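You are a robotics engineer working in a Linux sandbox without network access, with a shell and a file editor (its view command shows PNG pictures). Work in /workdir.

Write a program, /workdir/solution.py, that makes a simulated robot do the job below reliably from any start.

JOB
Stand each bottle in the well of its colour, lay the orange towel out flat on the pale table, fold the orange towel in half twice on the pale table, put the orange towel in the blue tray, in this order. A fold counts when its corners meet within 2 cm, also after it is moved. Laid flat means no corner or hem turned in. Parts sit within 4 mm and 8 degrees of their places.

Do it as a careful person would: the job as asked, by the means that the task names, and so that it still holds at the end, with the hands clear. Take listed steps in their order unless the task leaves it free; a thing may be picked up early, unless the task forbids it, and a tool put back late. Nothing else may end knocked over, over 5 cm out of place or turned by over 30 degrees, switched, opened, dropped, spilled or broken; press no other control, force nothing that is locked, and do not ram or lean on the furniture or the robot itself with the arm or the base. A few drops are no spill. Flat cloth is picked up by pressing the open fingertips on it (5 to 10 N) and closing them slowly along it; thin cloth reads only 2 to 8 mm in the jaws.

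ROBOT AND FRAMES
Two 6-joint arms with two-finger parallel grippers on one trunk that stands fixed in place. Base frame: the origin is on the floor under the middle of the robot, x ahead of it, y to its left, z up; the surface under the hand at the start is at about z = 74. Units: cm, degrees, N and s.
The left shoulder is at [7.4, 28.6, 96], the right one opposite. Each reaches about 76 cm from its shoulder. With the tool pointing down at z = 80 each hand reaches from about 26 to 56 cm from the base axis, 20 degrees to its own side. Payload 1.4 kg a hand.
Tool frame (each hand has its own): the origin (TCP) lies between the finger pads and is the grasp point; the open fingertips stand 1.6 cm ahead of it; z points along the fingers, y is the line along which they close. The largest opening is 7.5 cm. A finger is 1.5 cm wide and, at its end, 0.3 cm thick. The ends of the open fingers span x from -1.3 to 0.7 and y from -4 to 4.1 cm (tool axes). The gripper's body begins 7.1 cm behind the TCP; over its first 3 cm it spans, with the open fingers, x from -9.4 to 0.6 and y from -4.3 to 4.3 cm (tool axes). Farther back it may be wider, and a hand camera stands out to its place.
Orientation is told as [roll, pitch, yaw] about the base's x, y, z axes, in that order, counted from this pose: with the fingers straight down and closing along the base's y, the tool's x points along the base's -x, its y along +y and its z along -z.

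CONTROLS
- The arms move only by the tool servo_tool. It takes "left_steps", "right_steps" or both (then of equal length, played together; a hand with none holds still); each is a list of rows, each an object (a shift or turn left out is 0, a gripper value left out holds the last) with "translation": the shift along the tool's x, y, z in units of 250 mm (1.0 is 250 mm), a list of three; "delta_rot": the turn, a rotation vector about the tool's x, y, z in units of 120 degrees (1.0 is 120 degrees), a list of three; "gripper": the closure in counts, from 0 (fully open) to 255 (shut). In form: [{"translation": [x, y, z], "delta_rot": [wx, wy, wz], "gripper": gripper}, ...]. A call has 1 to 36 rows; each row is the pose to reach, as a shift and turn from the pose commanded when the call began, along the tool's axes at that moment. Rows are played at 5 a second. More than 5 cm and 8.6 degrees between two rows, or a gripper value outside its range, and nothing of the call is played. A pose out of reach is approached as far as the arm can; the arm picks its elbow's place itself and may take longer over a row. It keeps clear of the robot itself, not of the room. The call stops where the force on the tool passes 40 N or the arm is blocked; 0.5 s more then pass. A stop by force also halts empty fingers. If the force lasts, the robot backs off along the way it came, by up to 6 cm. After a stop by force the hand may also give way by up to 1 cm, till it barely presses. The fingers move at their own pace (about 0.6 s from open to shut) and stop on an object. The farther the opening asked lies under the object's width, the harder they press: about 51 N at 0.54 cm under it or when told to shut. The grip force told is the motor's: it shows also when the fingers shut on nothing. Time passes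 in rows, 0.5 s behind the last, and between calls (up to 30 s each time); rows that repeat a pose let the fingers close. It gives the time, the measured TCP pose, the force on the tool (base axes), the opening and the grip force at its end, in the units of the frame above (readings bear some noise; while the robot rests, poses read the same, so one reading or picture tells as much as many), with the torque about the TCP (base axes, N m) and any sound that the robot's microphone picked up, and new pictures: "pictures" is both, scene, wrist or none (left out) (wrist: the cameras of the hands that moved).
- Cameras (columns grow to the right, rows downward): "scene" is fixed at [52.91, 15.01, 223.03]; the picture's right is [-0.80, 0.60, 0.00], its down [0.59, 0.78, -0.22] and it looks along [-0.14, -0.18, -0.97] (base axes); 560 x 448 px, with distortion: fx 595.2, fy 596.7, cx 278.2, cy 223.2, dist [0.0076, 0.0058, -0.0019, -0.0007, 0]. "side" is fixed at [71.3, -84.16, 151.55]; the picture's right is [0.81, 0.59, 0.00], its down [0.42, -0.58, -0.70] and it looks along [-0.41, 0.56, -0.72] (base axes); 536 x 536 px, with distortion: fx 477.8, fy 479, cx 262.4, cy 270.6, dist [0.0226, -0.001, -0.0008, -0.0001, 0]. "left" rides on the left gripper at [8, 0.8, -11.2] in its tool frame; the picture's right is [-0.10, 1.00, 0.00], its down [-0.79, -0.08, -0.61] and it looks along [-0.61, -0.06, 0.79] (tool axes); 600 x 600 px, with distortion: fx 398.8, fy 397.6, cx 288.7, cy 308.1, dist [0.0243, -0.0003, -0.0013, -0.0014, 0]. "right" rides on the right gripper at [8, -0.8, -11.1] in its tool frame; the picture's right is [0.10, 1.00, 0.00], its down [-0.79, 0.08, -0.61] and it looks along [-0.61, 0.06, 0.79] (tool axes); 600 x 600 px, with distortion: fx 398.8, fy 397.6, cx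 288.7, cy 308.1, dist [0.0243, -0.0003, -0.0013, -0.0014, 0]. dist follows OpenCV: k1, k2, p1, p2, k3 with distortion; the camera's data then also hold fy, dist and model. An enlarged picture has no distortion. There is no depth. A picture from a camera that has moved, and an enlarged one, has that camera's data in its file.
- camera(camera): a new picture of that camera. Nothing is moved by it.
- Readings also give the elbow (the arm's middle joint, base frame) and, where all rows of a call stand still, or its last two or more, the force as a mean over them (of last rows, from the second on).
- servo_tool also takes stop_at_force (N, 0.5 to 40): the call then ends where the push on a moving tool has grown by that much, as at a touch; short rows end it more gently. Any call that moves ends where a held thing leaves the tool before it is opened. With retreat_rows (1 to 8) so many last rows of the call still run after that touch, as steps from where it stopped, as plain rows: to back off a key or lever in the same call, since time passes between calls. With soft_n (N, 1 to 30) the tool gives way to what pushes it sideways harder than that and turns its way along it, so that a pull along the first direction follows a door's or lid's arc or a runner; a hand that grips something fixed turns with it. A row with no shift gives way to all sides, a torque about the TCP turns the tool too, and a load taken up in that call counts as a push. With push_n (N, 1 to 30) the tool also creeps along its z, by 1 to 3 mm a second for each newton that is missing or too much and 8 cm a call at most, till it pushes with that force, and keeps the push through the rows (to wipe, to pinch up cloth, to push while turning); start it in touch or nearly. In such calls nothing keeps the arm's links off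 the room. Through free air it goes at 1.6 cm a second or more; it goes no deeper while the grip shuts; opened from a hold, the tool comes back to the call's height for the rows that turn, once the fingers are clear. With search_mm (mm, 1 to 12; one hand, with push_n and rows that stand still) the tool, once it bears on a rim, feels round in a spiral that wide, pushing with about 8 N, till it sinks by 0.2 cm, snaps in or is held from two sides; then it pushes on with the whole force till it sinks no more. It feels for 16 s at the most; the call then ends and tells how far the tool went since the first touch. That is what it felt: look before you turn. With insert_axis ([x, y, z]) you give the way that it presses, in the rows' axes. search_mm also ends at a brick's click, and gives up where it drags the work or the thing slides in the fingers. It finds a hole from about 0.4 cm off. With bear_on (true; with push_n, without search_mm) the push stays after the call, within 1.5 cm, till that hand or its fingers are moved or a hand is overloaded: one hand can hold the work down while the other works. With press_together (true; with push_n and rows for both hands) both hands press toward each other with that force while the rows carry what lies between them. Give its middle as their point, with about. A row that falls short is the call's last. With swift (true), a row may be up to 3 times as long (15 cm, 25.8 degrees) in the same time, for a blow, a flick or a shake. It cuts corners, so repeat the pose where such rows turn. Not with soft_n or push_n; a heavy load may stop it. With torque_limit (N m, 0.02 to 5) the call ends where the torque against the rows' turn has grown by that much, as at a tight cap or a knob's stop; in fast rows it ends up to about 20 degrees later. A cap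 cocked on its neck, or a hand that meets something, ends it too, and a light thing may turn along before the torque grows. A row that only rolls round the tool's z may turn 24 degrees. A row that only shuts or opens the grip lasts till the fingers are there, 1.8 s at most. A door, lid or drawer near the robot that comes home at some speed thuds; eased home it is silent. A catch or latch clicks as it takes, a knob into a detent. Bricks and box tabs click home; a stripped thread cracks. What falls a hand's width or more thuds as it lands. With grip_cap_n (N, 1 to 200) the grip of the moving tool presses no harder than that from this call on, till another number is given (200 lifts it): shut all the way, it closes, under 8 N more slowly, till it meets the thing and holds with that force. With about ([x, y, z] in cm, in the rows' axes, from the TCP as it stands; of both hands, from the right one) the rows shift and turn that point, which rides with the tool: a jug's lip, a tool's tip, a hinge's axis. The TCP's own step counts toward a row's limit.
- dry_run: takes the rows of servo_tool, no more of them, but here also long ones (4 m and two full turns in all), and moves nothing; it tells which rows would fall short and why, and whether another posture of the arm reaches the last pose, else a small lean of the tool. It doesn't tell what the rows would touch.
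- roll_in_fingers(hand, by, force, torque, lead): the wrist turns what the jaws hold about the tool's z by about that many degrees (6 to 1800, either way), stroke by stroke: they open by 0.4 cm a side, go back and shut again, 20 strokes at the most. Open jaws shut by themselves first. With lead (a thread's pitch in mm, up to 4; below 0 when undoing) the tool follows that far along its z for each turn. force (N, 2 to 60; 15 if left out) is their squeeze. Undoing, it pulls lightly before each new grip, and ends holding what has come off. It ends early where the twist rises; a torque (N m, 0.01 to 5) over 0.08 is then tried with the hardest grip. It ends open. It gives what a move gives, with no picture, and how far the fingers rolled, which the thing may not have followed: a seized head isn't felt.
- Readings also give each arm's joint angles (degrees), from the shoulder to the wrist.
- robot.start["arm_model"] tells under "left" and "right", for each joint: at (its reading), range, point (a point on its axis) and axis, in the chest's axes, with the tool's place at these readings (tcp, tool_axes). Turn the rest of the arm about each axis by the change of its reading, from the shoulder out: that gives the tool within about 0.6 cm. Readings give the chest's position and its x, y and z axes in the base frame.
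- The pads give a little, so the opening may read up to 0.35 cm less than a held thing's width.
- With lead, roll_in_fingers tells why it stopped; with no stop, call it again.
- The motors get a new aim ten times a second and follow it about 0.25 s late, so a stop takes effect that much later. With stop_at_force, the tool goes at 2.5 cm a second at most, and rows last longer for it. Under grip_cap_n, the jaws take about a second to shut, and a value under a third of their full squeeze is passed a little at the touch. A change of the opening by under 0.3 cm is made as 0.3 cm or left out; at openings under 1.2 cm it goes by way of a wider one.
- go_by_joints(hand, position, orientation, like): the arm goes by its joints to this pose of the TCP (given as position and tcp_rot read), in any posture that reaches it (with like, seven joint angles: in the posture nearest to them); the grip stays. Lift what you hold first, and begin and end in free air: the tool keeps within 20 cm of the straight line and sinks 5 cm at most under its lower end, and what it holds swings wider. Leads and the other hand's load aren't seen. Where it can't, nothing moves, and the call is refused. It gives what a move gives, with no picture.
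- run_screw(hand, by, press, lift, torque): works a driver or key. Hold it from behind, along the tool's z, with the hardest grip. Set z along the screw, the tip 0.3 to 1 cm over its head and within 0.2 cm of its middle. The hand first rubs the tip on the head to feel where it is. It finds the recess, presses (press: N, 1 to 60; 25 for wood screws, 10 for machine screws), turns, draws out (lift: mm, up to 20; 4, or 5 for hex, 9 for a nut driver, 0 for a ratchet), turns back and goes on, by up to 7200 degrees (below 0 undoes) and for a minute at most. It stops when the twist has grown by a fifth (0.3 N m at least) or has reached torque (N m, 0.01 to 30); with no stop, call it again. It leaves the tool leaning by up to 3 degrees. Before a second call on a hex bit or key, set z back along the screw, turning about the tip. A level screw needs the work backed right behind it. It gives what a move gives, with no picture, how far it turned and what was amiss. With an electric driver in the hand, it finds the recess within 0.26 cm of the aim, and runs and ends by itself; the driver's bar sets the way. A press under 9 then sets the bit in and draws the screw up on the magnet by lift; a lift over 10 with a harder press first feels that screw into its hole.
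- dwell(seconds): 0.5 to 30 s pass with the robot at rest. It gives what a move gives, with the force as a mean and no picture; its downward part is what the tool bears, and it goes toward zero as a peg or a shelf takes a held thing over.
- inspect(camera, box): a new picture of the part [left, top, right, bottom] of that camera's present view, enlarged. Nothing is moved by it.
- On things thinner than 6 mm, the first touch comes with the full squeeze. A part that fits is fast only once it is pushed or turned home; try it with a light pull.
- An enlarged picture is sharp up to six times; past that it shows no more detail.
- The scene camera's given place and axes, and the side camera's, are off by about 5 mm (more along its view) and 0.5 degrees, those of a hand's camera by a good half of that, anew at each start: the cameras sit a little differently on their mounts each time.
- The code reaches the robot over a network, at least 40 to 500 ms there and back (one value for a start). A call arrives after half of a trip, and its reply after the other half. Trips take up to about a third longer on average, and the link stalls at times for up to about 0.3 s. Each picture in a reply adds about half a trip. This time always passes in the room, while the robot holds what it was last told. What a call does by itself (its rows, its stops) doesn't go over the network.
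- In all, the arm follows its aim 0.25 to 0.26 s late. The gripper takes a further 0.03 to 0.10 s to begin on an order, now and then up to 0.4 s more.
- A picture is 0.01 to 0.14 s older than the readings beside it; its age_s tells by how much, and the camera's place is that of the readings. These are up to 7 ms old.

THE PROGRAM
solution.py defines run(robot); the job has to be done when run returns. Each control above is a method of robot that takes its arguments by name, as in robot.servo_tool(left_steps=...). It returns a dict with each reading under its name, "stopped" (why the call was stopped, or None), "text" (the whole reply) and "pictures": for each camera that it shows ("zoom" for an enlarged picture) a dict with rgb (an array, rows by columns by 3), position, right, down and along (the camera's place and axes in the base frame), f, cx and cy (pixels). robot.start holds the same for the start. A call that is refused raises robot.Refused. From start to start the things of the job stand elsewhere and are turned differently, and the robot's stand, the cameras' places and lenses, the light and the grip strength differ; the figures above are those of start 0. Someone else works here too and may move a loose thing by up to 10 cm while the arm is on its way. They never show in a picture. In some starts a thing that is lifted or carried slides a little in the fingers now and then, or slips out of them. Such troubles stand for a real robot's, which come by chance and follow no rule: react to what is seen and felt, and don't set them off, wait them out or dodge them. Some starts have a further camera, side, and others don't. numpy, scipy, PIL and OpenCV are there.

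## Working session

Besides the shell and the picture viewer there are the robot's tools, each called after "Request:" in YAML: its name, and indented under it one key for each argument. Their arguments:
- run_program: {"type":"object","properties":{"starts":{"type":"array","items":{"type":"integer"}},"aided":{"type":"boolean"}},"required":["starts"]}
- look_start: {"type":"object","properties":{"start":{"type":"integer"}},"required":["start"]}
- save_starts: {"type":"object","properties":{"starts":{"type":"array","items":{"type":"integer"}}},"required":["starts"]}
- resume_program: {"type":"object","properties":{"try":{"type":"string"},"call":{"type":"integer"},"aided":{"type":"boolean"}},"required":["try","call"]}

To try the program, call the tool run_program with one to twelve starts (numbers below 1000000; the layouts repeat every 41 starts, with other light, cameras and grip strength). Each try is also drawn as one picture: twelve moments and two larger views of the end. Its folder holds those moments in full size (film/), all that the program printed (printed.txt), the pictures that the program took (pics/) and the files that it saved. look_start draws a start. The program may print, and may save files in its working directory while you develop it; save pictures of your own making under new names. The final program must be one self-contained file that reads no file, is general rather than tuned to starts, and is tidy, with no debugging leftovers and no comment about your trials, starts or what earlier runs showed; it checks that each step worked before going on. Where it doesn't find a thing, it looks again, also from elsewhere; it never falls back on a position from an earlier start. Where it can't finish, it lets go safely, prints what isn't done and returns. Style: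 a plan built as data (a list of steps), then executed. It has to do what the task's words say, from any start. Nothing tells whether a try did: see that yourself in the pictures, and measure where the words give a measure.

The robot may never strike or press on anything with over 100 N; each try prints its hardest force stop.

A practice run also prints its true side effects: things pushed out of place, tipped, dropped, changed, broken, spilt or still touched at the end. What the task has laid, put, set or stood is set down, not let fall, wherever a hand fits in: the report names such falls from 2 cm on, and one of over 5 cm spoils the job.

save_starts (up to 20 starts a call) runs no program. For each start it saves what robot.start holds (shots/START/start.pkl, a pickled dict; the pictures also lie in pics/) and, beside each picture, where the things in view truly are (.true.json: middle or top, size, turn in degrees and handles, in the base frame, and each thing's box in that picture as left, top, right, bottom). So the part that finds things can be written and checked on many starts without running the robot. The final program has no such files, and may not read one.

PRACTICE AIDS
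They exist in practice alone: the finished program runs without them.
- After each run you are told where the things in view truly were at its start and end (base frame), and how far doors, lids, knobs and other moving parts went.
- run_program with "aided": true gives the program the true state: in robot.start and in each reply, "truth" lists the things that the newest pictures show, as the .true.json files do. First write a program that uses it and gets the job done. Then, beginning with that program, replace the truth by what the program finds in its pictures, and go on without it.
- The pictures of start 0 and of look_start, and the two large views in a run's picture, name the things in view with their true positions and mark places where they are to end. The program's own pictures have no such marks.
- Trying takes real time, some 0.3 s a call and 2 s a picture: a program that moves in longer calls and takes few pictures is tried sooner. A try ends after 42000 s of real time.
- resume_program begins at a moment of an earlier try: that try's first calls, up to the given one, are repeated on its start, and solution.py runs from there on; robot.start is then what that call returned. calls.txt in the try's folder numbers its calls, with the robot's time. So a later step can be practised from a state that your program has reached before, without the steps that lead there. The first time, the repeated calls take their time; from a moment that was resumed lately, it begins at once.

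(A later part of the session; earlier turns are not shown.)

```bash
cd /workdir; cat src/tw.py src/tt.py src/tb.py dev/build.py dev/ed.py; sed -n '/^class Room/,/^def /p' src/p4_see.py
```

```text
CAP=560
def all_seated(room): return True
PICS=True;CAP=300
def all_seated(room): return True
_plan=build_plan
def build_plan(): return _plan()[:3]
import sys,glob,re
src=''.join(open(f).read() for f in sorted(glob.glob('/workdir/src/p[0-9]*.py')))
if sys.argv[1:]==['final']:
    src=''.join(l for l in src.splitlines(True) if not l.rstrip().endswith('#dbg')).rstrip()+'\n'
else:
    open('/workdir/dev/sol.py','w').write(src+'\nimport sys\ndef dbg(*a):\n    if VERBOSE: print(*a)\nVERBOSE=False\ndef dbg_img(*a): pass\ndef dbg_view(*a): pass\ndef dbg_move(*a): pass\nPICS=False\n_true_towel=tuple\ndbg_lowest=dbg_cap=dbg_hold=dbg_side=dbg_towel=dbg_move\ndef truth(n): return None\ndef save_cal(r): pass\nnp.set_printoptions(precision=2,suppress=True,linewidth=200)\n')
    src+=open('/workdir/src/dbg.py').read()
    for t in sys.argv[1:]: src+=open(f'/workdir/src/{t}.py').read()
compile(src,'solution.py','exec')
open('/workdir/solution.py','w').write(src);print(len(src.splitlines()),'lines')
import re
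def sub(f,a,b):
    p='/workdir/src/'+f+'.py';s=open(p).read();assert s.count(a)==1,(f,a,s.count(a));open(p,'w').write(s.replace(a,b))
def fn(f,name,new):
    p='/workdir/src/'+f+'.py';s=open(p).read();m=re.search(r'^def %s\(.*?\n\n\n'%name,s,re.S|re.M);assert m,name
    open(p,'w').write(s[:m.start()]+(new.strip('\n')+'\n\n\n' if new else '')+s[m.end():])
class Room:
    """What is known of the things of the job."""

    def __init__(self):
        self.wall = self.board = self.tray = self.holder = self.held = None
        self.bottles, self.tries, self.calibrated, self.tray_shift = {}, Counter(), False, 0.0
        # Points of the towel, its outline and its top layer's, and how it was last handled.
        self.cloth, self.towel, self.top = np.zeros((0, 3)), None, None
        self.misses, self.laid, self.lead, self.layers = 0, None, "right", 1
        # The corners under a fold that is yet to be measured, and what the folds measured.
        self.under, self.overhang, self.gap = None, np.zeros((2, 2)), np.inf

    def in_tray(self):
        """The share of the towel's outline that lies within the tray."""
        if not (self.towel and self.tray):
            return 0.0
        return np.all(abs(local(self.tray, self.towel.points))[:, :2] < TRAY_SIZE[:2] / 2, axis=1).mean()

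    def off_towel(self, points):
        return np.min(norm(points[:, None] - self.cloth), axis=1, initial=99)

    def ground(self, point):
        on_board = np.all(abs(local(self.board, point))[..., :2] < BOARD_SIZE[:2] / 2 + 0.7, -1)
        return np.where(on_board, BOARD_Z, TABLE_Z)

    def over_well(self, colour, height, facing=0):
        pose, wells = self.holder
        return Pose(placed(pose, wells[colour] + height * UP), pose.R @ turn("z", facing))

    def seated(self, colour):
        bottle = self.bottles.get(colour)
        return bool(bottle and norm(bottle.p - self.over_well(colour, -WELL_DEPTH).p) < 0.7)

    def obstacles(self, but=()):
        berth = 1.2 * all(map(self.seated, COLOURS))
        boxes = {colour: Box(Pose(placed(bottle, 4 * UP), bottle.R), 2.8 * UP, BOTTLE_RADIUS, berth)
                 for colour, bottle in self.bottles.items()}
        if self.wall:
            boxes["wall"] = slab(shifted(self.wall, [0, 5, -10]), np.array([200, 10, 200]))
        if self.holder:
            boxes["holder"] = slab(shifted(self.holder.pose, -HOLDER_SIZE[2] * UP), HOLDER_SIZE)
        if self.board:
            boxes["board"] = slab(self.board, BOARD_SIZE)
        if self.tray:
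            boxes["tray"] = slab(self.tray, TRAY_SIZE, 0.5, 0.8)
        if "tray" not in but and self.in_tray() > 0.4:
            return self.obstacles([*but, "tray"]) + tray_walls(self.tray)
        return [box for name, box in boxes.items() if name not in but]
```

```bash
cd /workdir; python3 - <<'E'
import sys;sys.path.insert(0,'/workdir/dev')
from ed import *
sub('p8_towel','(0.15, 0.55), 1.15, 0.6)','(-0.1, 0.3), 0.8, -0.5)')
sub('p8_towel','SECOND_FOLD = Fold(2, (4.6, 6.7, 6.5)','SECOND_FOLD = Fold(2, (4.6, 6.7, 9.5)')
sub('p8_towel','(0.05, -0.2), 0.3, -0.3)','(-0.05, -0.3), 0.4, -0.3)')
E
cat > src/cyc.py <<'E'

CAP=330
def all_seated(room): return True
def corners_meet(room): return True
def dbg_cap(more=0):
    if _S['t'] > CAP + min(more,150): raise Capped
def relay(rig, room, kind):
    hand, obstacles, corners = "right", room.obstacles(), fit_sheet(room.towel).corners
    sign = -1 if kind[0] == 'E' else 1
    hems = min((edge_between(corners[k - 1], corners[k]) for k in range(4)),
               key=lambda edge: sign * edge.R[:, 0] @ hem_frame(room.towel).R[:, 0])
    depth, aside = 5.6, -3.0 * sign * (kind[0] == 'A')
    pinch = Pinch(placed(hems, [depth, aside, 3.3 * LAYER]), bearing(hems.R[:, 0]), 7.4, 15)
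    later = Pose(placed(hems, [3, 0, 3]), hems.R)
    cost, poses = plan_pinches(rig, {hand: pinch}, obstacles, 2, {hand: joined(later, inverted(hems))})
    dbg("CYCLE", kind, cost, yaw_of(poses[hand].R), poses[hand].R[:, 2])
    if np.isinf(cost): raise Trouble("the folded towel is out of reach")
    hover(rig, poses, obstacles, pinch.opening)
    pinch_cloth(rig, {hand: pinch}, poses)
    dbg("jaw", rig.arms[hand].opening)
    def along(*places):
        return [({hand: Pose(placed(hems, [ahead, aside, height]), poses[hand].R)}, 15) for ahead, height in places]
    carry(rig, along((depth + 2, 11), (depth + 6, 18), (depth + 10, 25), (26, 25)), obstacles, speed=11)
    rig.hand_view(hand); dbg('hang', *_true_towel())
    carry(rig, along((26, 19), (22, 16)), obstacles, speed=5)
    carry(rig, along((depth + 8, 11), (depth + 3.5, 5), (depth + 2, 2.8), (depth, 2.6)), obstacles, speed=6)
    out = -hems.R[:, 0]
    if kind[1] in '01':
        let_go(rig, {hand: out}, obstacles, (2.2, 3.3) if kind[1] == '1' else ())
    else:
        aim = rig.arms[hand].aim
        y = aim.R[:, 1] * np.sign(aim.R[:, 1] @ out)
        def leg(w, along, rise): return shifted(aim, y * (w - 0.5) / 2 + along * out + rise * UP)
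        widths = np.arange(1.5, 7.6)
        if kind[1] == '2':
            rig.move({hand: [leg(w, 0, 0) for w in widths]}, opening=widths, loaded=True)
            rig.move({hand: [leg(7.5, 0, -0.9), leg(7.5, -2.5, -0.9), leg(7.5, -2.5, 3)]}, speed=4, loaded=True)
        else:
            rig.move({hand: [leg(0.5, 0, -0.9)] + [leg(w, -0.5 * (w - 0.5), -0.9) for w in widths]}, opening=np.r_[0, 0, widths], loaded=True)
            rig.move({hand: [leg(7.5, -3.5, 3)]}, speed=8, loaded=True)
    survey_towel(rig, room)
def cycles(rig, room):
    k = int(abs(rig.robot.start['left_position'][0]) * 10 + rig.robot.start['left_position'][1] * 10) % 4
    for kind in ['E0'] * (k % 2) + ['A%d' % ((k + j) % 4) for j in range(4)] + ['E0', 'E2'][k % 2:]:
        if _S['t'] > 560: break
        try: relay(rig, room, kind)
        except Trouble as t:
            dbg('TROUBLE', t); recover_towel(rig, room)
        if not (has_size(room, (18, 25), (10, 19), 4) or has_size(room, (10, 19), (18, 25), 4)): break
    raise Capped
def put_in_tray(rig, room): cycles(rig, room)
E
python3 dev/mkvar.py '[([1,2,3,11,4,5],dict(slack1=-0.5)),([10,13,9,6,12,7],dict(slack1=-1.1))]'; python3 dev/build.py cyc var; python3 - <<'E'
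import pickle
print([int(abs(p[0])*10+p[1]*10)%4 for p in [pickle.load(open(f'/workdir/shots/{s}/start.pkl','rb'))['left_position'] for s in (1,10,2,13,3,9,11,6,4,12,5,7)]])
E
```

```text
12
2779 lines
[0, 0, 3, 0, 0, 3, 2, 1, 2, 2, 3, 3]
```

Request:
run_program:
  starts: [1,10,2,13,3,9,11,6,4,12,5,7]
  aided: true

```text
start 1: the program ran to its end; ended at 442 s after 201 calls; force stops 0; side effects: none; picture: runs/077_start1/film.png
truly, at the start (base frame, cm): white bottle holder middle [42.2, 18.8, 76.3], turned 99.0 degrees; green treatment bottle middle [22.5, 14.3, 75.4], turned -95.0 degrees; blue treatment bottle middle [33.1, 31.7, 78.9], turned -95.0 degrees; yellow treatment bottle middle [32.4, 14.5, 78.9], turned 77.0 degrees; purple treatment bottle middle [23.4, 23.0, 75.4], turned -79.0 degrees; red treatment bottle middle [32.7, 26.5, 78.9], turned -95.0 degrees; orange towel middle [45.4, -12.2, 76.6], its own corners [[54.3, -11.2, 74.3], [49.4, -0.2, 74.3], [42.5, 0.2, 75.2], [36.4, -21.6, 74.3]], 23% lying open; pale table top [55.0, -29.2, 74.0], turned 90.0 degrees; towel tray top [41.8, -51.8, 74.4], turned -81.0 degrees; small project board middle [37.7, 20.8, 74.4], turned -95.0 degrees
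truly, at the end (base frame, cm): white bottle holder middle [42.2, 18.8, 76.3], turned 99.0 degrees; green treatment bottle middle [22.5, 14.3, 75.4], turned -95.0 degrees; blue treatment bottle middle [33.1, 31.7, 78.9], turned -95.0 degrees; yellow treatment bottle middle [32.4, 14.5, 78.9], turned 77.0 degrees; purple treatment bottle middle [23.4, 23.0, 75.4], turned -79.0 degrees; red treatment bottle middle [32.7, 26.5, 78.9], turned -95.0 degrees; orange towel middle [53.7, -5.2, 75.2], its own corners [[57.1, -17.0, 75.2], [56.2, -17.2, 74.5], [57.1, -15.8, 74.3], [54.8, -16.9, 75.9]], 26% lying open; pale table top [55.0, -29.2, 74.0], turned 90.0 degrees; towel tray top [41.8, -51.8, 74.4], turned -81.0 degrees; small project board middle [37.7, 20.8, 74.4], turned -95.0 degrees; blue tray middle [41.8, -51.8, 75.7], turned -81.0 degrees
capped

start 10: the program ran to its end; ended at 401 s after 176 calls; force stops 0; side effects: drip towel is still touched; picture: runs/077_start10/film.png
truly, at the start (base frame, cm): white bottle holder middle [45.3, 24.2, 76.3], turned -90.0 degrees; green treatment bottle middle [37.9, 16.4, 78.9], turned -61.0 degrees; blue treatment bottle middle [33.8, 26.9, 78.9], turned -10.0 degrees; yellow treatment bottle middle [26.3, 10.6, 75.5], turned 97.0 degrees; purple treatment bottle middle [26.3, 31.7, 75.4], turned -89.0 degrees; red treatment bottle middle [39.5, 25.5, 78.9], turned -164.0 degrees; orange towel middle [37.0, -18.4, 76.3], its own corners [[46.6, -17.7, 74.3], [39.5, -7.4, 74.3], [29.9, -6.1, 77.4], [27.7, -29.0, 74.5]], 30% lying open; pale table top [55.0, -29.2, 74.0], turned 90.0 degrees; towel tray top [43.9, -53.8, 74.4], turned -79.0 degrees; small project board middle [40.3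, 24.2, 74.4], turned -90.0 degrees; blue tray middle [43.9, -53.8, 75.7], turned -79.0 degrees
truly, at the end (base frame, cm): white bottle holder middle [45.3, 24.2, 76.3], turned -90.0 degrees; green treatment bottle middle [37.9, 16.4, 78.9], turned -61.0 degrees; blue treatment bottle middle [33.8, 26.9, 78.9], turned -10.0 degrees; yellow treatment bottle middle [26.3, 10.6, 75.5], turned 97.0 degrees; purple treatment bottle middle [26.3, 31.7, 75.4], turned -89.0 degrees; red treatment bottle middle [39.5, 25.5, 78.9], turned -164.0 degrees; orange towel middle [34.9, -20.9, 110.6], its own corners [[34.3, 5.1, 117.4], [35.3, -19.0, 114.7], [38.5, -40.0, 94.0], [30.2, -35.6, 114.5]], 18% lying open; pale table top [55.0, -29.2, 74.0], turned 90.0 degrees; towel tray top [43.9, -53.8, 74.4], turned -79.0 degrees
lay the towel out flat: the left hand missed the hanging towel's end
lay the towel out flat: the right hand holds no cloth
capped

start 2: the program ran to its end; ended at 405 s after 194 calls; force stops 0; side effects: none; picture: runs/077_start2/film.png
truly, at the start (base frame, cm): white bottle holder middle [46.1, 17.3, 76.3], turned -96.0 degrees; green treatment bottle middle [37.7, 18.7, 78.9], turned -87.0 degrees; blue treatment bottle middle [24.8, 32.8, 75.4], turned -86.0 degrees; yellow treatment bottle middle [38.3, 9.1, 78.9], turned 84.0 degrees; purple treatment bottle middle [25.3, 23.3, 75.4], turned -92.0 degrees; red treatment bottle middle [44.6, 33.3, 78.9], turned -111.0 degrees; orange towel middle [39.8, -19.7, 76.1], its own corners [[49.2, -21.7, 74.3], [44.4, -11.1, 74.3], [38.6, -7.0, 76.5], [25.6, -27.2, 74.5]], 30% lying open; pale table top [55.0, -29.2, 74.0], turned 90.0 degrees; towel tray top [39.4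, -49.1, 74.4], turned -108.0 degrees; small project board middle [39.7, 21.2, 74.4], turned -86.0 degrees; blue tray middle [39.4, -49.1, 75.7], turned -108.0 degrees
truly, at the end (base frame, cm): white bottle holder middle [46.1, 17.3, 76.3], turned -96.0 degrees; green treatment bottle middle [37.7, 18.7, 78.9], turned -87.0 degrees; blue treatment bottle middle [24.8, 32.8, 75.4], turned -86.0 degrees; yellow treatment bottle middle [38.3, 9.1, 78.9], turned 84.0 degrees; purple treatment bottle middle [25.3, 23.3, 75.4], turned -92.0 degrees; red treatment bottle middle [44.6, 33.3, 78.9], turned -111.0 degrees; orange towel middle [41.7, -15.9, 74.5], its own corners [[59.6, -35.5, 74.5], [65.9, -6.6, 75.2], [27.0, 2.7, 74.3], [25.9, -26.4, 74.3]], 89% lying open; pale table top [55.0, -29.2, 74.0], turned 90.0 degrees; towel tray top [39.5, -49.2, 74.4], turned -108.0 degrees; blue tray middle [39.5, -49.2, 75.7], turned -108.0 degrees; small project board middle [39.7, 21.2, 74.4], turned -86.0 degrees
capped

start 13: the program ran to its end; ended at 451 s after 217 calls; force stops 1, the hardest at 51 N; side effects: none; picture: runs/077_start13/film.png
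truly, at the start (base frame, cm): white bottle holder middle [43.4, 20.4, 76.3], turned -91.0 degrees; green treatment bottle middle [34.6, 20.2, 78.9], turned -92.0 degrees; blue treatment bottle middle [24.7, 17.2, 75.4], turned 82.0 degrees; yellow treatment bottle middle [37.7, 25.5, 78.9], turned -84.0 degrees; purple treatment bottle middle [23.6, 27.2, 75.4], turned 89.0 degrees; red treatment bottle middle [29.8, 32.6, 78.9], turned 13.0 degrees; orange towel middle [43.4, -13.8, 76.3], its own corners [[53.1, -15.5, 74.3], [47.8, -4.5, 74.3], [40.6, -0.3, 75.6], [30.6, -23.1, 74.5]], 30% lying open; pale table top [55.0, -29.2, 74.0], turned 90.0 degrees; towel tray top [39.0, -45.3, 74.4], turned -96.0 degrees; small project board middle [38.4, 20.5, 74.4], turned -91.0 degrees; blue tray middle [39.0, -45.3, 75.7], turned -96.0 degrees
truly, at the end (base frame, cm): white bottle holder middle [43.4, 20.4, 76.3], turned -91.0 degrees; green treatment bottle middle [34.6, 20.2, 78.9], turned -92.0 degrees; blue treatment bottle middle [24.7, 17.2, 75.4], turned 82.0 degrees; yellow treatment bottle middle [37.7, 25.5, 78.9], turned -84.0 degrees; purple treatment bottle middle [23.6, 27.2, 75.4], turned 89.0 degrees; red treatment bottle middle [29.8, 32.6, 78.9], turned 13.0 degrees; orange towel middle [53.6, -9.1, 75.2], its own corners [[51.6, -21.7, 75.4], [52.2, -22.0, 74.9], [51.5, -21.5, 74.3], [50.6, -19.7, 76.4]], 27% lying open; pale table top [55.0, -29.2, 74.0], turned 90.0 degrees; towel tray top [39.0, -45.3, 74.4], turned -96.0 degrees; small project board middle [38.4, 20.5, 74.4], turned -91.0 degrees; blue tray middle [39.0, -45.3, 75.7], turned -96.0 degrees
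lay the towel out flat: the towel's corners are out of reach
capped

start 3: the program ran to its end; ended at 451 s after 217 calls; force stops 2, the hardest at 48 N; side effects: none; picture: runs/077_start3/film.png
truly, at the start (base frame, cm): white bottle holder middle [40.6, 24.0, 76.3], turned -78.0 degrees; green treatment bottle middle [36.4, 7.2, 78.9], turned 128.0 degrees; blue treatment bottle middle [28.3, 33.6, 75.4], turned -8.0 degrees; yellow treatment bottle middle [28.9, 14.8, 78.9], turned 100.0 degrees; purple treatment bottle middle [42.7, 7.7, 78.9], turned 132.0 degrees; red treatment bottle middle [30.5, 21.4, 78.9], turned -98.0 degrees; orange towel middle [38.9, -24.3, 76.2], its own corners [[48.3, -25.7, 74.3], [42.6, -15.4, 74.3], [36.8, -11.0, 74.3], [25.9, -32.5, 74.5]], 29% lying open; pale table top [55.0, -34.3, 74.0], turned 90.0 degrees; towel tray top [47.6, -54.4, 74.4], turned -116.0 degrees; small project board middle [35.2, 15.5, 74.4], turned -98.0 degrees; blue tray middle [47.6, -54.4, 75.7], turned -116.0 degrees
truly, at the end (base frame, cm): white bottle holder middle [40.6, 24.0, 76.3], turned -78.0 degrees; green treatment bottle middle [36.4, 7.2, 78.9], turned 128.0 degrees; blue treatment bottle middle [28.3, 33.6, 75.4], turned -8.0 degrees; yellow treatment bottle middle [28.9, 14.8, 78.9], turned 100.0 degrees; purple treatment bottle middle [42.7, 7.7, 78.9], turned 132.0 degrees; red treatment bottle middle [30.5, 21.4, 78.9], turned -98.0 degrees; orange towel middle [54.1, -13.3, 75.1], its own corners [[51.3, -26.2, 75.4], [51.3, -26.1, 74.8], [49.9, -25.2, 74.3], [47.8, -24.2, 75.9]], 28% lying open; pale table top [55.0, -34.3, 74.0], turned 90.0 degrees; towel tray top [47.6, -54.4,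 74.4], turned -116.0 degrees; blue tray middle [47.6, -54.4, 75.7], turned -116.0 degrees; small project board middle [35.2, 15.5, 74.4], turned -98.0 degrees
fold the towel in half again: a layer of the towel was left behind
capped

start 9: the program ran to its end; ended at 431 s after 188 calls; force stops 0; side effects: none; picture: runs/077_start9/film.png
truly, at the start (base frame, cm): white bottle holder middle [39.9, 16.7, 76.3], turned -88.0 degrees; green treatment bottle middle [29.6, 11.1, 78.9], turned -88.0 degrees; blue treatment bottle middle [25.7, 20.1, 78.9], turned -21.0 degrees; yellow treatment bottle middle [30.8, 3.9, 78.9], turned 156.0 degrees; purple treatment bottle middle [31.0, 19.9, 78.9], turned 99.0 degrees; red treatment bottle middle [20.6, 8.6, 75.4], turned 91.0 degrees; orange towel middle [32.2, -23.2, 76.2], its own corners [[41.1, -23.7, 74.3], [34.7, -13.2, 74.3], [26.4, -10.9, 77.2], [22.1, -33.0, 74.3]], 29% lying open; pale table top [50.0, -34.3, 74.0], turned 90.0 degrees; towel tray top [37.1, -58.0, 74.4], turned -65.0 degrees; small project board middle [34.9, 16.5, 74.4], turned -88.0 degrees; blue tray middle [37.1, -58.0, 75.7], turned -65.0 degrees
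truly, at the end (base frame, cm): white bottle holder middle [39.9, 16.7, 76.3], turned -88.0 degrees; green treatment bottle middle [29.6, 11.1, 78.9], turned -88.0 degrees; blue treatment bottle middle [25.7, 20.1, 78.9], turned -21.0 degrees; yellow treatment bottle middle [30.8, 3.9, 78.9], turned 156.0 degrees; purple treatment bottle middle [31.0, 19.9, 78.9], turned 99.0 degrees; red treatment bottle middle [20.6, 8.6, 75.4], turned 91.0 degrees; orange towel middle [47.3, -15.0, 75.6], its own corners [[52.3, -28.1, 74.9], [47.4, -13.6, 74.3], [52.7, -26.5, 74.3], [53.2, -28.4, 74.3]], 27% lying open; pale table top [50.0, -34.3, 74.0], turned 90.0 degrees; towel tray top [37.1, -58.0, 74.4], turned -65.0 degrees; blue tray middle [37.1, -58.0, 75.7], turned -65.0 degrees; small project board middle [34.9, 16.5, 74.4], turned -88.0 degrees
capped

start 11: the program ran to its end; ended at 424 s after 203 calls; force stops 1, the hardest at 40 N; side effects: none; picture: runs/077_start11/film.png
truly, at the start (base frame, cm): white bottle holder middle [42.6, 19.4, 76.3], turned -87.0 degrees; green treatment bottle middle [28.9, 15.6, 78.9], turned -141.0 degrees; blue treatment bottle middle [31.6, 30.8, 78.9], turned 25.0 degrees; yellow treatment bottle middle [32.7, 8.4, 78.9], turned -87.0 degrees; purple treatment bottle middle [36.7, 17.8, 78.9], turned 15.0 degrees; red treatment bottle middle [30.2, 23.9, 78.9], turned 21.0 degrees; orange towel middle [38.7, -17.5, 76.5], its own corners [[47.2, -16.7, 74.3], [39.1, -7.1, 74.3], [38.0, -8.1, 76.3], [30.3, -28.1, 74.3]], 23% lying open; pale table top [55.0, -29.2, 74.0], turned 90.0 degrees; towel tray top [48.2, -51.1, 74.4], turned -78.0 degrees; small project board middle [37.6, 19.1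, 74.4], turned -87.0 degrees
truly, at the end (base frame, cm): white bottle holder middle [42.6, 19.4, 76.3], turned -87.0 degrees; green treatment bottle middle [28.9, 15.6, 78.9], turned -141.0 degrees; blue treatment bottle middle [31.6, 30.8, 78.9], turned 25.0 degrees; yellow treatment bottle middle [32.6, 8.5, 78.9], turned -95.0 degrees; purple treatment bottle middle [36.7, 17.8, 78.9], turned 15.0 degrees; red treatment bottle middle [30.2, 23.9, 78.9], turned 21.0 degrees; orange towel middle [53.2, -5.8, 75.3], its own corners [[53.6, -19.0, 74.8], [54.3, -19.0, 74.4], [56.4, -15.7, 74.3], [51.3, -18.5, 75.4]], 26% lying open; pale table top [55.0, -29.2, 74.0], turned 90.0 degrees; towel tray top [48.2, -51.1, 74.4], turned -78.0 degrees; blue tray middle [48.2, -51.1, 75.7], turned -78.0 degrees; small project board middle [37.6, 19.1, 74.4], turned -87.0 degrees
capped

start 6: the program ran to its end; ended at 437 s after 216 calls; force stops 0; side effects: none; picture: runs/077_start6/film.png
truly, at the start (base frame, cm): white bottle holder middle [46.3, 24.2, 76.3], turned 96.0 degrees; green treatment bottle middle [36.6, 36.8, 78.9], turned 87.0 degrees; blue treatment bottle middle [36.1, 49.4, 75.5], turned 172.0 degrees; yellow treatment bottle middle [35.8, 21.3, 78.9], turned -87.0 degrees; purple treatment bottle middle [44.2, 42.6, 78.9], turned 178.0 degrees; red treatment bottle middle [37.2, 43.8, 78.9], turned -112.0 degrees; orange towel middle [46.3, -8.6, 76.3], its own corners [[55.5, -7.9, 74.3], [47.2, 1.2, 74.3], [38.4, 1.6, 78.1], [38.9, -21.4, 74.4]], 27% lying open; pale table top [55.0, -19.2, 74.0], turned 90.0 degrees; towel tray top [45.7, -39.9, 74.4], turned -110.0 degrees; small project board middle [40.7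, 32.0, 74.4], turned -87.0 degrees; blue tray middle [45.7, -39.9, 75.7], turned -110.0 degrees
truly, at the end (base frame, cm): white bottle holder middle [46.3, 24.2, 76.3], turned 96.0 degrees; green treatment bottle middle [36.6, 36.8, 78.9], turned 87.0 degrees; blue treatment bottle middle [36.1, 49.4, 75.5], turned 172.0 degrees; yellow treatment bottle middle [35.8, 21.3, 78.9], turned -87.0 degrees; purple treatment bottle middle [44.2, 42.6, 78.9], turned 178.0 degrees; red treatment bottle middle [37.2, 43.8, 78.9], turned -112.0 degrees; orange towel middle [54.7, -0.6, 75.2], its own corners [[53.6, -13.8, 75.6], [54.3, -13.7, 74.9], [52.8, -12.7, 74.3], [52.0, -12.8, 76.5]], 27% lying open; pale table top [55.0, -19.2, 74.0], turned 90.0 degrees; towel tray top [45.0, -41.8, 74.4], turned -110.0 degrees; blue tray middle [45.0, -41.8, 75.7], turned -110.0 degrees; small project board middle [40.7, 32.0, 74.4], turned -87.0 degrees; folded teal t-shirt middle [37.9, -81.9, 76.9], turned -89.0 degrees; folded teal t-shirt middle [39.6, -81.4, 74.9], turned -91.0 degrees
capped

start 4: the program ran to its end; ended at 375 s after 163 calls; force stops 0; side effects: drip towel is still touched; picture: runs/077_start4/film.png
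truly, at the start (base frame, cm): white bottle holder middle [44.4, 22.1, 76.3], turned -88.0 degrees; green treatment bottle middle [30.7, 33.8, 78.9], turned -176.0 degrees; blue treatment bottle middle [37.3, 33.7, 78.9], turned 178.0 degrees; yellow treatment bottle middle [25.8, 12.1, 75.4], turned -90.0 degrees; purple treatment bottle middle [25.0, 21.0, 75.4], turned -89.0 degrees; red treatment bottle middle [38.7, 18.8, 78.9], turned 2.0 degrees; orange towel middle [48.8, -18.5, 76.2], its own corners [[57.8, -18.0, 74.3], [49.9, -8.6, 74.3], [44.1, -5.4, 75.5], [37.6, -28.9, 74.5]], 30% lying open; pale table top [55.0, -29.2, 74.0], turned 90.0 degrees; towel tray top [39.5, -53.4, 74.4], turned -112.0 degrees; small project board middle [39.4, 22.0, 74.4], turned -88.0 degrees
truly, at the end (base frame, cm): white bottle holder middle [44.4, 22.1, 76.3], turned -88.0 degrees; green treatment bottle middle [30.7, 33.8, 78.9], turned -176.0 degrees; blue treatment bottle middle [37.3, 33.7, 78.9], turned 178.0 degrees; yellow treatment bottle middle [25.8, 12.1, 75.4], turned -90.0 degrees; purple treatment bottle middle [25.0, 21.0, 75.4], turned -89.0 degrees; red treatment bottle middle [38.7, 18.8, 78.9], turned 2.0 degrees; orange towel middle [45.0, -11.1, 75.3], its own corners [[65.2, -0.4, 74.3], [64.5, -6.8, 74.3], [25.1, -24.2, 74.3], [27.7, -14.9, 76.7]], 40% lying open; pale table top [55.0, -29.2, 74.0], turned 90.0 degrees; towel tray top [39.5, -53.4, 74.4], turned -112.0 degrees; small project board middle [39.4, 22.0, 74.4], turned -88.0 degrees; blue tray middle [39.5, -53.4, 75.7], turned -112.0 degrees
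lay the towel out flat: the left hand missed the hanging towel's end
lay the towel out flat: no tip of the towel is in reach
capped

start 12: the program ran to its end; ended at 509 s after 233 calls; force stops 0; side effects: towel tray was pushed out of place; picture: runs/077_start12/film.png
truly, at the start (base frame, cm): white bottle holder middle [44.7, 19.0, 76.3], turned -92.0 degrees; green treatment bottle middle [34.0, 14.2, 78.9], turned -92.0 degrees; blue treatment bottle middle [35.8, 36.8, 75.4], turned -174.0 degrees; yellow treatment bottle middle [33.8, 9.0, 78.9], turned -92.0 degrees; purple treatment bottle middle [34.2, 19.4, 78.9], turned -92.0 degrees; red treatment bottle middle [25.9, 32.1, 75.4], turned -93.0 degrees; orange towel middle [43.6, -19.0, 76.2], its own corners [[52.9, -18.7, 74.3], [46.9, -7.7, 74.3], [40.5, -5.7, 74.7], [32.1, -26.5, 74.5]], 29% lying open; pale table top [55.0, -29.2, 74.0], turned 90.0 degrees; towel tray top [37.3, -43.7, 74.4], turned -111.0 degrees; blue tray middle [37.3, -43.7, 75.7], turned -111.0 degrees; small project board middle [39.7, 19.2, 74.4], turned -92.0 degrees
truly, at the end (base frame, cm): white bottle holder middle [44.7, 19.0, 76.3], turned -92.0 degrees; green treatment bottle middle [34.0, 14.2, 78.9], turned -92.0 degrees; blue treatment bottle middle [35.8, 36.8, 75.4], turned -174.0 degrees; yellow treatment bottle middle [33.8, 9.0, 78.9], turned -92.0 degrees; purple treatment bottle middle [34.2, 19.4, 78.9], turned -92.0 degrees; red treatment bottle middle [25.9, 32.1, 75.4], turned -93.0 degrees; orange towel middle [55.5, -9.0, 75.2], its own corners [[53.6, -21.9, 75.2], [53.8, -21.9, 74.6], [53.6, -20.8, 74.3], [51.0, -20.4, 76.8]], 28% lying open; pale table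 top [55.0, -29.2, 74.0], turned 90.0 degrees; towel tray top [35.0, -48.9, 74.4], turned -111.0 degrees; blue tray middle [35.0, -48.9, 75.7], turned -111.0 degrees; small project board middle [39.7, 19.2, 74.4], turned -92.0 degrees
fold the towel in half again: a layer of the towel was left behind
capped

start 5: the program ran to its end; ended at 551 s after 237 calls; force stops 0; side effects: towel tray was pushed out of place; picture: runs/077_start5/film.png
truly, at the start (base frame, cm): white bottle holder middle [46.7, 17.2, 76.3], turned 84.0 degrees; green treatment bottle middle [37.3, 15.7, 78.9], turned -4.0 degrees; blue treatment bottle middle [29.0, 34.2, 78.9], turned 99.0 degrees; yellow treatment bottle middle [23.8, 18.9, 75.4], turned 87.0 degrees; purple treatment bottle middle [32.3, 5.8, 75.4], turned 1.0 degrees; red treatment bottle middle [22.9, 27.0, 75.4], turned -88.0 degrees; orange towel middle [43.9, -14.3, 76.3], its own corners [[53.4, -16.0, 74.3], [47.9, -5.4, 74.3], [41.7, -1.5, 74.3], [32.6, -25.2, 74.4]], 29% lying open; pale table top [55.0, -29.2, 74.0], turned 90.0 degrees; towel tray top [40.7, -42.1, 74.4], turned -84.0 degrees; small project board middle [38.2, 22.9, 74.4], turned -89.0 degrees; blue tray middle [40.7, -42.1, 75.7], turned -84.0 degrees
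truly, at the end (base frame, cm): white bottle holder middle [46.7, 17.2, 76.3], turned 84.0 degrees; green treatment bottle middle [37.3, 15.7, 78.9], turned -4.0 degrees; blue treatment bottle middle [29.0, 34.2, 78.9], turned 99.0 degrees; yellow treatment bottle middle [23.8, 18.9, 75.4], turned 87.0 degrees; purple treatment bottle middle [32.3, 5.8, 75.4], turned 1.0 degrees; red treatment bottle middle [22.9, 27.0, 75.4], turned -88.0 degrees; orange towel middle [57.0, -10.7, 75.4], its own corners [[54.2, -23.4, 74.3], [56.3, -22.0, 74.9], [56.4, -22.5, 74.3], [51.8, -21.9, 75.6]], 27% lying open; pale table top [55.0, -29.2, 74.0], turned 90.0 degrees; towel tray top [41.3, -49.2, 74.4], turned -84.0 degrees; small project board middle [38.2, 22.9, 74.4], turned -89.0 degrees; blue tray middle [41.3, -49.2, 75.7], turned -84.0 degrees
lay the towel out flat: the towel's corners are out of reach
capped

start 7: the program ran to its end; ended at 472 s after 212 calls; force stops 0; side effects: none; picture: runs/077_start7/film.png
truly, at the start (base frame, cm): white bottle holder middle [42.7, 35.1, 76.3], turned -106.0 degrees; green treatment bottle middle [45.7, 15.0, 78.9], turned -13.0 degrees; blue treatment bottle middle [23.2, 35.1, 75.4], turned -89.0 degrees; yellow treatment bottle middle [23.2, 19.1, 75.4], turned 93.0 degrees; purple treatment bottle middle [34.3, 10.3, 78.9], turned -41.0 degrees; red treatment bottle middle [32.0, 28.0, 78.9], turned -87.0 degrees; orange towel middle [42.6, -12.8, 76.1], its own corners [[52.1, -14.5, 74.3], [46.8, -3.7, 74.3], [40.5, 0.1, 76.6], [30.2, -21.7, 74.5]], 30% lying open; pale table top [55.0, -29.2, 74.0], turned 90.0 degrees; towel tray top [38.4, -48.6, 74.4], turned -89.0 degrees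; small project board middle [37.8, 23.1, 74.4], turned -87.0 degrees; blue tray middle [38.4, -48.6, 75.7], turned -89.0 degrees
truly, at the end (base frame, cm): white bottle holder middle [42.7, 35.1, 76.3], turned -106.0 degrees; green treatment bottle middle [45.7, 15.0, 78.9], turned -13.0 degrees; blue treatment bottle middle [23.2, 35.1, 75.4], turned -89.0 degrees; yellow treatment bottle middle [23.2, 19.1, 75.4], turned 93.0 degrees; purple treatment bottle middle [34.3, 10.3, 78.9], turned -41.0 degrees; red treatment bottle middle [32.0, 28.0, 78.9], turned -87.0 degrees; orange towel middle [52.6, -6.0, 75.3], its own corners [[51.4, -19.3, 74.7], [50.2, -18.5, 74.3], [48.1, -17.4, 74.3], [49.9, -17.2, 76.5]], 27% lying open; pale table top [55.0, -29.2, 74.0], turned 90.0 degrees; towel tray top [38.4, -48.6, 74.4], turned -89.0 degrees; blue tray middle [38.4, -48.6, 75.7], turned -89.0 degrees; small project board middle [37.8, 23.1, 74.4], turned -87.0 degrees
capped
```

```bash
cd /workdir; cp -r src src_bak077; cat > dev/c1.py <<'E'
#!/usr/bin/env python3
# c1.py RUNNO: fold offsets and the change in each cycle
import sys,re,os,glob,numpy as np
np.set_printoptions(precision=1,suppress=True,linewidth=220,floatmode='fixed',sign=' ')
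def true(l): return np.array(re.search(r'TRUE \[(.*?)\]',l)[1].split(),float).reshape(4,3)
A={}
for d in sorted(sum((glob.glob(f'/workdir/runs/{r}*') for r in sys.argv[1:]),[])):
    L=open(d+'/log.txt').read().split('\n');order=None;print(os.path.basename(d),*[l.split('slack1')[1] for l in L if 'slack1' in l]);last=None;step='';prev=None;first=None;tag=''
    for i,l in enumerate(L):
        if 'STEP' in l: step=re.sub(r'^\[.*?\] STEP ','',l)
        if 'CYCLE' in l: step=l.split()[3]
        if 'STEP lay' in l: order=None
        if '] jaw' in l or '] layers' in l: tag+=' '+re.sub(r'^\[.*?\] ','',l).split('] [')[0]
        if 'TROUBLE' in l: tag+=' !'
        if '] layers' in l and 'again' not in step and 'fold' in step:
            c=last;near=np.argsort(c[:,0])[:2];far=np.argsort(c[:,0])[2:];near=near[np.argsort(-c[near,1])];far=far[np.argsort(-c[far,1])]
            order=[far[0],near[0],near[1],far[1]]
        if 'TRUE' in l:
            last=true(l);m=re.search(r'TOWEL area (\S+) at \[(.*?)\] (\S+) sides \[(.*?)\] ragged (\S+)',L[i-1])
            if order is None or not m: continue
            c=last[order];dd=lambda i,j:np.hypot(*(c[i]-c[j])[:2]);S=np.array(m[4].split(),float)
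            if dd(0,3)>20:
                y=(c[0]-c[3])[:2];y/=np.linalg.norm(y);x=np.array([y[1],-y[0]]);r=lambda a,b:np.array([(c[a]-c[b])[:2]@x,(c[a]-c[b])[:2]@y])
                if 'turn' not in step: print('   ',l[:10],'L',r(1,0),'R',r(2,3),'def %.1f'%(dd(0,3)-dd(1,2)),tag)
            else:
                mid=c.mean(0)[:2]-np.array(m[2].split(),float);ang=np.radians(float(m[3])+90*np.arange(4));D=np.c_[np.cos(ang),np.sin(ang)]
                a=D[(D@mid).argmax()];b=np.array([-a[1],a[0]]);r=c-c[0];q=np.c_[r[:,:2]@a,r[:,:2]@b][1:]
                if first is None: first=q
                print('   ',l[:10],step[:3].ljust(3),'a',q[:,0],'b',q[:,1],'max %.1f'%max(dd(i,j) for i in range(4) for j in range(i)),*(('da',(q-prev)[:,0],'db',(q-prev)[:,1]) if prev is not None else ()),'size',(S[:2]+S[2:])/2,tag);prev=q
            tag=''
E
python3 dev/c1.py 077
```

```text
077_start1 ': -0.5}
    [104 227s] L [ 0.2 -0.1] R [ 0.3  0.5] def 0.6  layers [0.42, 0.57
    [131 284s] fol a [ 0.6  0.1  0.0] b [ 0.1  2.2  0.0] max 2.2 size [ 22.1  14.8]  layers [0.78, 0.75
    [146 319s] A0  a [ 2.9  2.3  2.8] b [-1.3  0.4 -1.6] max 3.2 da [ 2.3  2.2  2.8] db [-1.4 -1.8 -1.6] size [ 22.1  13.7]  jaw 1.04
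    [161 356s] A1  a [ 2.6  2.3  2.6] b [-1.3  0.1 -2.2] max 3.4 da [-0.3 -0.0 -0.2] db [ 0.0 -0.4 -0.6] size [ 22.0  13.9]  jaw 1.21
    [176 394s] A2  a [ 1.5  1.3  1.8] b [-0.7  0.2 -1.8] max 2.5 da [-1.1 -1.0 -0.8] db [ 0.5  0.2  0.4] size [ 22.0  14.2]  jaw 1.25
    [191 431s] A3  a [ 1.6  1.1  1.9] b [-0.3  0.5 -1.7] max 2.5 da [ 0.1 -0.2  0.1] db [ 0.5  0.2  0.1] size [ 21.4  14.5]  jaw 1.29
    [196 436s] E0  a [ 1.6  1.1  1.9] b [-0.3  0.5 -1.7] max 2.5 da [-0.0  0.0 -0.0] db [-0.0 -0.0 -0.0] size [ 21.3  14.4]  !
    [201 441s] E2  a [ 1.6  1.1  1.9] b [-0.3  0.5 -1.7] max 2.5 da [-0.0  0.0 -0.0] db [-0.0 -0.0 -0.0] size [ 21.3  14.4]  !
077_start10 ': -1.1}
077_start11 ': -0.5}
    [105 226s] L [ 0.7  0.7] R [ 1.1  2.0] def 1.3  layers [0.78, 0.41
    [133 280s] fol a [ 0.9  0.7 -0.3] b [ 1.1  1.3 -0.3] max 1.9 size [ 22.6  14.2]  layers [0.75, 0.46
    [148 315s] A2  a [ 1.9  1.7  2.2] b [ 0.9  0.7 -1.2] max 2.5 da [ 0.9  1.0  2.4] db [-0.3 -0.7 -0.8] size [ 21.7  14.1]  jaw 1.07
    [163 348s] A3  a [ 2.3  2.5  3.0] b [ 0.6  0.4 -1.7] max 3.5 da [ 0.5  0.8  0.9] db [-0.3 -0.3 -0.5] size [ 21.1  14.0]  jaw 1.22
    [178 380s] A0  a [ 3.4  3.6  4.2] b [ 0.1 -0.4 -2.5] max 4.9 da [ 1.0  1.1  1.2] db [-0.6 -0.7 -0.8] size [ 21.7  14.1]  jaw 1.19
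    [193 414s] A1  a [ 3.9  4.3  5.1] b [-0.1 -0.7 -2.9] max 5.8 da [ 0.6  0.7  0.8] db [-0.1 -0.3 -0.4] size [ 21.4  14.2]  jaw 1.22
    [198 419s] E0  a [ 3.9  4.3  5.1] b [-0.0 -0.6 -2.8] max 5.8 da [ 0.0  0.0  0.0] db [ 0.0  0.1  0.1] size [ 21.6  14.0]  !
    [203 423s] E2  a [ 3.9  4.3  5.1] b [-0.0 -0.6 -2.9] max 5.8 da [-0.0 -0.0 -0.0] db [-0.0 -0.0 -0.0] size [ 21.4  14.1]  !
077_start12 ': -1.1}
    [122 270s] L [-0.1  0.9] R [ 0.4  1.4] def 0.5  layers [0.38, 0.38
    [145 320s] L [-0.1  0.9] R [ 0.5  0.8] def -0.1  layers [0.79, 0.41 !
    [163 354s] fol a [ 0.0 -0.6 -0.8] b [ 0.8  2.5  0.3] max 2.5 size [ 22.1  15.1]  layers [0.77, 0.47
    [178 391s] A2  a [-0.1 -0.4 -0.0] b [ 1.3  2.2 -0.3] max 2.5 da [-0.1  0.2  0.8] db [ 0.5 -0.3 -0.6] size [ 21.9  14.7]  jaw 1.42
    [193 426s] A3  a [-0.3 -0.5  0.0] b [ 1.4  1.9 -0.9] max 2.8 da [-0.2 -0.1  0.1] db [ 0.1 -0.3 -0.5] size [ 21.8  14.6]  jaw 1.33
    [208 461s] A0  a [-0.0  0.0  0.5] b [ 1.2  1.1 -1.7] max 3.0 da [ 0.2  0.5  0.5] db [-0.2 -0.7 -0.9] size [ 21.6  14.9]  jaw 1.3
    [223 498s] A1  a [ 0.6  0.8  1.6] b [ 0.9  0.8 -2.1] max 3.2 da [ 0.7  0.8  1.0] db [-0.3 -0.4 -0.4] size [ 14.4  21.6]  jaw 1.39
    [228 503s] E0  a [ 0.6  0.8  1.6] b [ 0.9  0.8 -2.1] max 3.2 da [ 0.0  0.0  0.0] db [ 0.0  0.0  0.0] size [ 14.4  21.6]  !
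    [233 508s] E2  a [ 0.6  0.8  1.6] b [ 0.9  0.8 -2.1] max 3.2 da [ 0.0  0.0 -0.0] db [-0.0 -0.0 -0.0] size [ 14.4  21.6]  !
077_start13 ': -1.1}
    [119 244s] L [-0.2  0.9] R [ 0.8  1.9] def 1.0  ! layers [0.39, 0.42
    [147 304s] fol a [-0.2  0.1 -1.1] b [ 0.8  1.4 -0.2] max 2.0 size [ 22.0  14.9]  layers [0.81, 0.45
    [162 337s] A0  a [-0.1  0.2 -0.0] b [ 1.4  1.3 -1.1] max 2.6 da [ 0.2  0.1  1.1] db [ 0.6 -0.1 -1.0] size [ 22.0  14.6]  jaw 1.32
    [177 372s] A1  a [-0.4 -0.2 -0.2] b [ 1.2  0.9 -1.6] max 2.8 da [-0.4 -0.4 -0.2] db [-0.2 -0.4 -0.5] size [ 21.8  14.4]  jaw 1.35
    [192 408s] A2  a [-0.3  0.3  0.5] b [ 1.3  0.6 -1.9] max 3.2 da [ 0.2  0.5  0.6] db [ 0.0 -0.3 -0.3] size [ 21.6  14.7]  jaw 1.35
    [207 442s] A3  a [-0.1  0.1 -0.6] b [ 0.8  0.2 -1.9] max 2.8 da [ 0.1 -0.2 -1.1] db [-0.4 -0.4 -0.0] size [ 21.2  14.6]  jaw 1.38
    [212 446s] E0  a [-0.1  0.1 -0.6] b [ 0.8  0.2 -1.9] max 2.8 da [ 0.0  0.0 -0.0] db [ 0.0 -0.0  0.0] size [ 21.2  14.6]  !
    [217 450s] E2  a [-0.1  0.1 -0.6] b [ 0.8  0.2 -1.9] max 2.8 da [-0.0 -0.0  0.0] db [-0.0  0.0 -0.0] size [ 21.3  14.6]  !
077_start2 ': -0.5}
077_start3 ': -0.5}
    [104 221s] L [-0.1  0.3] R [ 0.3  0.8] def 0.5  layers [0.42, 0.41
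    [128 271s] L [-0.2  0.4] R [ 0.3  0.7] def 0.4  layers [0.8, 0.41 !
    [147 306s] fol a [ 0.2 -0.3 -0.2] b [ 0.4  1.4 -0.9] max 2.3 size [ 22.1  14.8]  layers [0.82, 0.7
    [162 340s] A0  a [-0.5 -1.0 -0.2] b [ 1.0  1.7 -1.2] max 3.0 da [-0.6 -0.7 -0.0] db [ 0.6  0.3 -0.3] size [ 21.8  14.4]  jaw 1.26
    [177 375s] A1  a [-0.9 -1.0 -0.0] b [ 1.7  2.0 -1.1] max 3.2 da [-0.4  0.0  0.2] db [ 0.7  0.3  0.1] size [ 21.4  14.7]  jaw 1.38
    [192 408s] A2  a [-0.3 -0.4  0.9] b [ 2.1  2.2 -1.5] max 3.9 da [ 0.5  0.6  0.9] db [ 0.4  0.2 -0.4] size [ 21.2  15.1]  jaw 1.39
    [207 441s] A3  a [-0.5 -0.4  0.9] b [ 1.6  1.7 -2.1] max 4.0 da [-0.1  0.0  0.1] db [-0.5 -0.5 -0.7] size [ 15.0  21.4]  jaw 1.45
    [212 446s] E0  a [-0.5 -0.4  0.9] b [ 1.6  1.7 -2.1] max 4.0 da [ 0.0  0.0  0.0] db [ 0.0  0.0  0.0] size [ 15.0  21.5]  !
    [217 450s] E2  a [-0.5 -0.4  0.9] b [ 1.6  1.7 -2.1] max 4.0 da [-0.0 -0.0  0.0] db [-0.0 -0.0  0.0] size [ 15.0  21.4]  !
077_start4 ': -0.5}
077_start5 ': -0.5}
    [129 291s] L [-0.3  0.6] R [ 0.6  1.7] def 1.1  ! layers [0.4, 0.4
    [156 351s] fol a [-0.1 -0.0 -0.4] b [ 0.9  1.8  0.3] max 1.8 size [ 22.1  14.8]  layers [0.56, 0.76
    [172 391s] E0  a [-1.1 -0.4  0.3] b [ 2.4  3.0  0.5] max 3.0 da [-1.0 -0.4  0.7] db [ 1.5  1.2  0.2] size [ 22.0  15.1]  jaw 1.28
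    [187 429s] A3  a [-1.4  1.1  2.0] b [ 1.9  2.3 -0.6] max 4.2 da [-0.3  1.5  1.7] db [-0.4 -0.7 -1.1] size [ 21.6  14.7]  jaw 1.36
    [202 466s] A0  a [-0.6  1.3  2.2] b [ 1.1  1.0 -1.9] max 4.2 da [ 0.7  0.2  0.2] db [-0.8 -1.2 -1.3] size [ 21.6  14.5]  jaw 1.16
    [217 505s] A1  a [-0.3  2.2  3.5] b [ 0.3  0.1 -3.1] max 5.0 da [ 0.3  0.9  1.2] db [-0.9 -0.9 -1.1] size [ 21.4  14.1]  jaw 1.0
    [232 544s] A2  a [-0.3  2.2  2.8] b [-0.4 -1.0 -3.7] max 4.6 da [ 0.0 -0.1 -0.7] db [-0.7 -1.0 -0.6] size [ 22.3  13.6]  jaw 1.04
    [237 550s] E2  a [-0.3  2.2  2.8] b [-0.4 -1.0 -3.7] max 4.6 da [-0.0 -0.0 -0.0] db [ 0.0 -0.0 -0.0] size [ 22.3  13.6]  !
077_start6 ': -1.1}
    [115 233s] L [-0.5  1.5] R [ 1.3  2.5] def 1.0  layers [0.58, 0.4
    [142 286s] fol a [-0.1 -0.2 -1.7] b [ 1.8  2.3  1.3] max 2.3 size [ 22.6  14.8]  layers [0.76, 0.68
    [151 301s] E0  a [-0.1 -0.2 -1.7] b [ 1.8  2.3  1.3] max 2.3 da [ 0.0  0.0  0.0] db [ 0.0  0.0  0.0] size [ 22.6  14.8]  !
    [166 334s] A1  a [-0.6 -1.0 -0.9] b [ 2.1  2.3  0.8] max 2.5 da [-0.5 -0.8  0.7] db [ 0.3  0.0 -0.5] size [ 22.5  13.7]  jaw 1.38
    [181 368s] A2  a [-0.2 -0.5 -1.0] b [ 2.0  1.8  0.3] max 2.0 da [ 0.3  0.5 -0.1] db [-0.2 -0.6 -0.5] size [ 21.5  15.0]  jaw 1.46
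    [196 401s] A3  a [-0.4 -0.2 -0.5] b [ 1.8  1.6 -0.1] max 1.9 da [-0.1  0.3  0.5] db [-0.2 -0.2 -0.4] size [ 21.4  14.8]  jaw 1.32
    [211 432s] A0  a [-0.2  0.3  0.6] b [ 1.8  1.3 -0.5] max 2.5 da [ 0.2  0.5  1.1] db [-0.0 -0.2 -0.4] size [ 22.1  14.5]  jaw 1.36
    [216 436s] E2  a [-0.2  0.3  0.6] b [ 1.8  1.3 -0.5] max 2.5 da [ 0.0  0.0 -0.0] db [ 0.0 -0.0 -0.0] size [ 22.1  14.5]  !
077_start7 ': -1.1}
    [103 228s] L [ 0.6  0.7] R [ 0.5  0.8] def 0.1  layers [0.59, 0.56
    [130 286s] fol a [ 0.8 -0.1 -0.3] b [ 0.7  2.5  0.7] max 2.5 size [ 21.9  14.7]  layers [0.79, 0.73
    [146 323s] E0  a [-0.6 -0.4  0.0] b [ 2.1  4.2  1.8] max 4.2 da [-1.4 -0.3  0.3] db [ 1.4  1.7  1.1] size [ 21.7  15.1]  jaw 1.26
    [161 358s] A3  a [ 1.8  1.8  1.0] b [ 2.3  4.2  1.8] max 4.6 da [ 2.4  2.2  1.0] db [ 0.2  0.0 -0.0] size [ 21.6  15.0]  jaw 0.98
    [176 392s] A0  a [-0.9 -1.0 -0.5] b [ 2.5  3.9  0.9] max 4.1 da [-2.7 -2.8 -1.5] db [ 0.2 -0.3 -0.9] size [ 21.7  15.3]  jaw 1.32
    [191 428s] A1  a [-0.4 -1.1 -0.9] b [ 2.1  3.8  1.0] max 4.0 da [ 0.5 -0.1 -0.4] db [-0.3 -0.1  0.1] size [ 21.6  14.2]  jaw 1.08
    [207 465s] A2  a [-0.6 -0.9 -1.4] b [ 2.3  3.7  1.2] max 3.8 da [-0.2  0.3 -0.5] db [ 0.2 -0.1  0.2] size [ 21.4  13.9]  jaw 1.19
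    [212 471s] E2  a [-0.6 -0.9 -1.4] b [ 2.3  3.7  1.2] max 3.8 da [-0.0 -0.0 -0.0] db [-0.0 -0.0 -0.0] size [ 21.4  13.9]  !
077_start9 ': -1.1}
    [130 296s] L [-0.2  0.6] R [ 0.1  0.8] def 0.2  layers [0.4, 0.31
    [157 356s] fol a [-0.0 -0.3 -0.4] b [ 0.7  2.2  0.5] max 2.2 size [ 22.4  14.8]  layers [0.88, 0.77
    [173 394s] E0  a [ 2.4  3.3  2.7] b [ 4.3  5.7  5.6] max 6.6 da [ 2.4  3.6  3.1] db [ 3.6  3.5  5.1] size [ 22.4  14.2]  jaw 0.81
    [188 429s] A3  a [ 11.7  13.4  13.3] b [ 7.7  8.5  7.6] max 15.9 da [  9.3  10.1  10.6] db [ 3.3  2.8  2.0] size [ 21.6  13.2]  jaw 1.12
```

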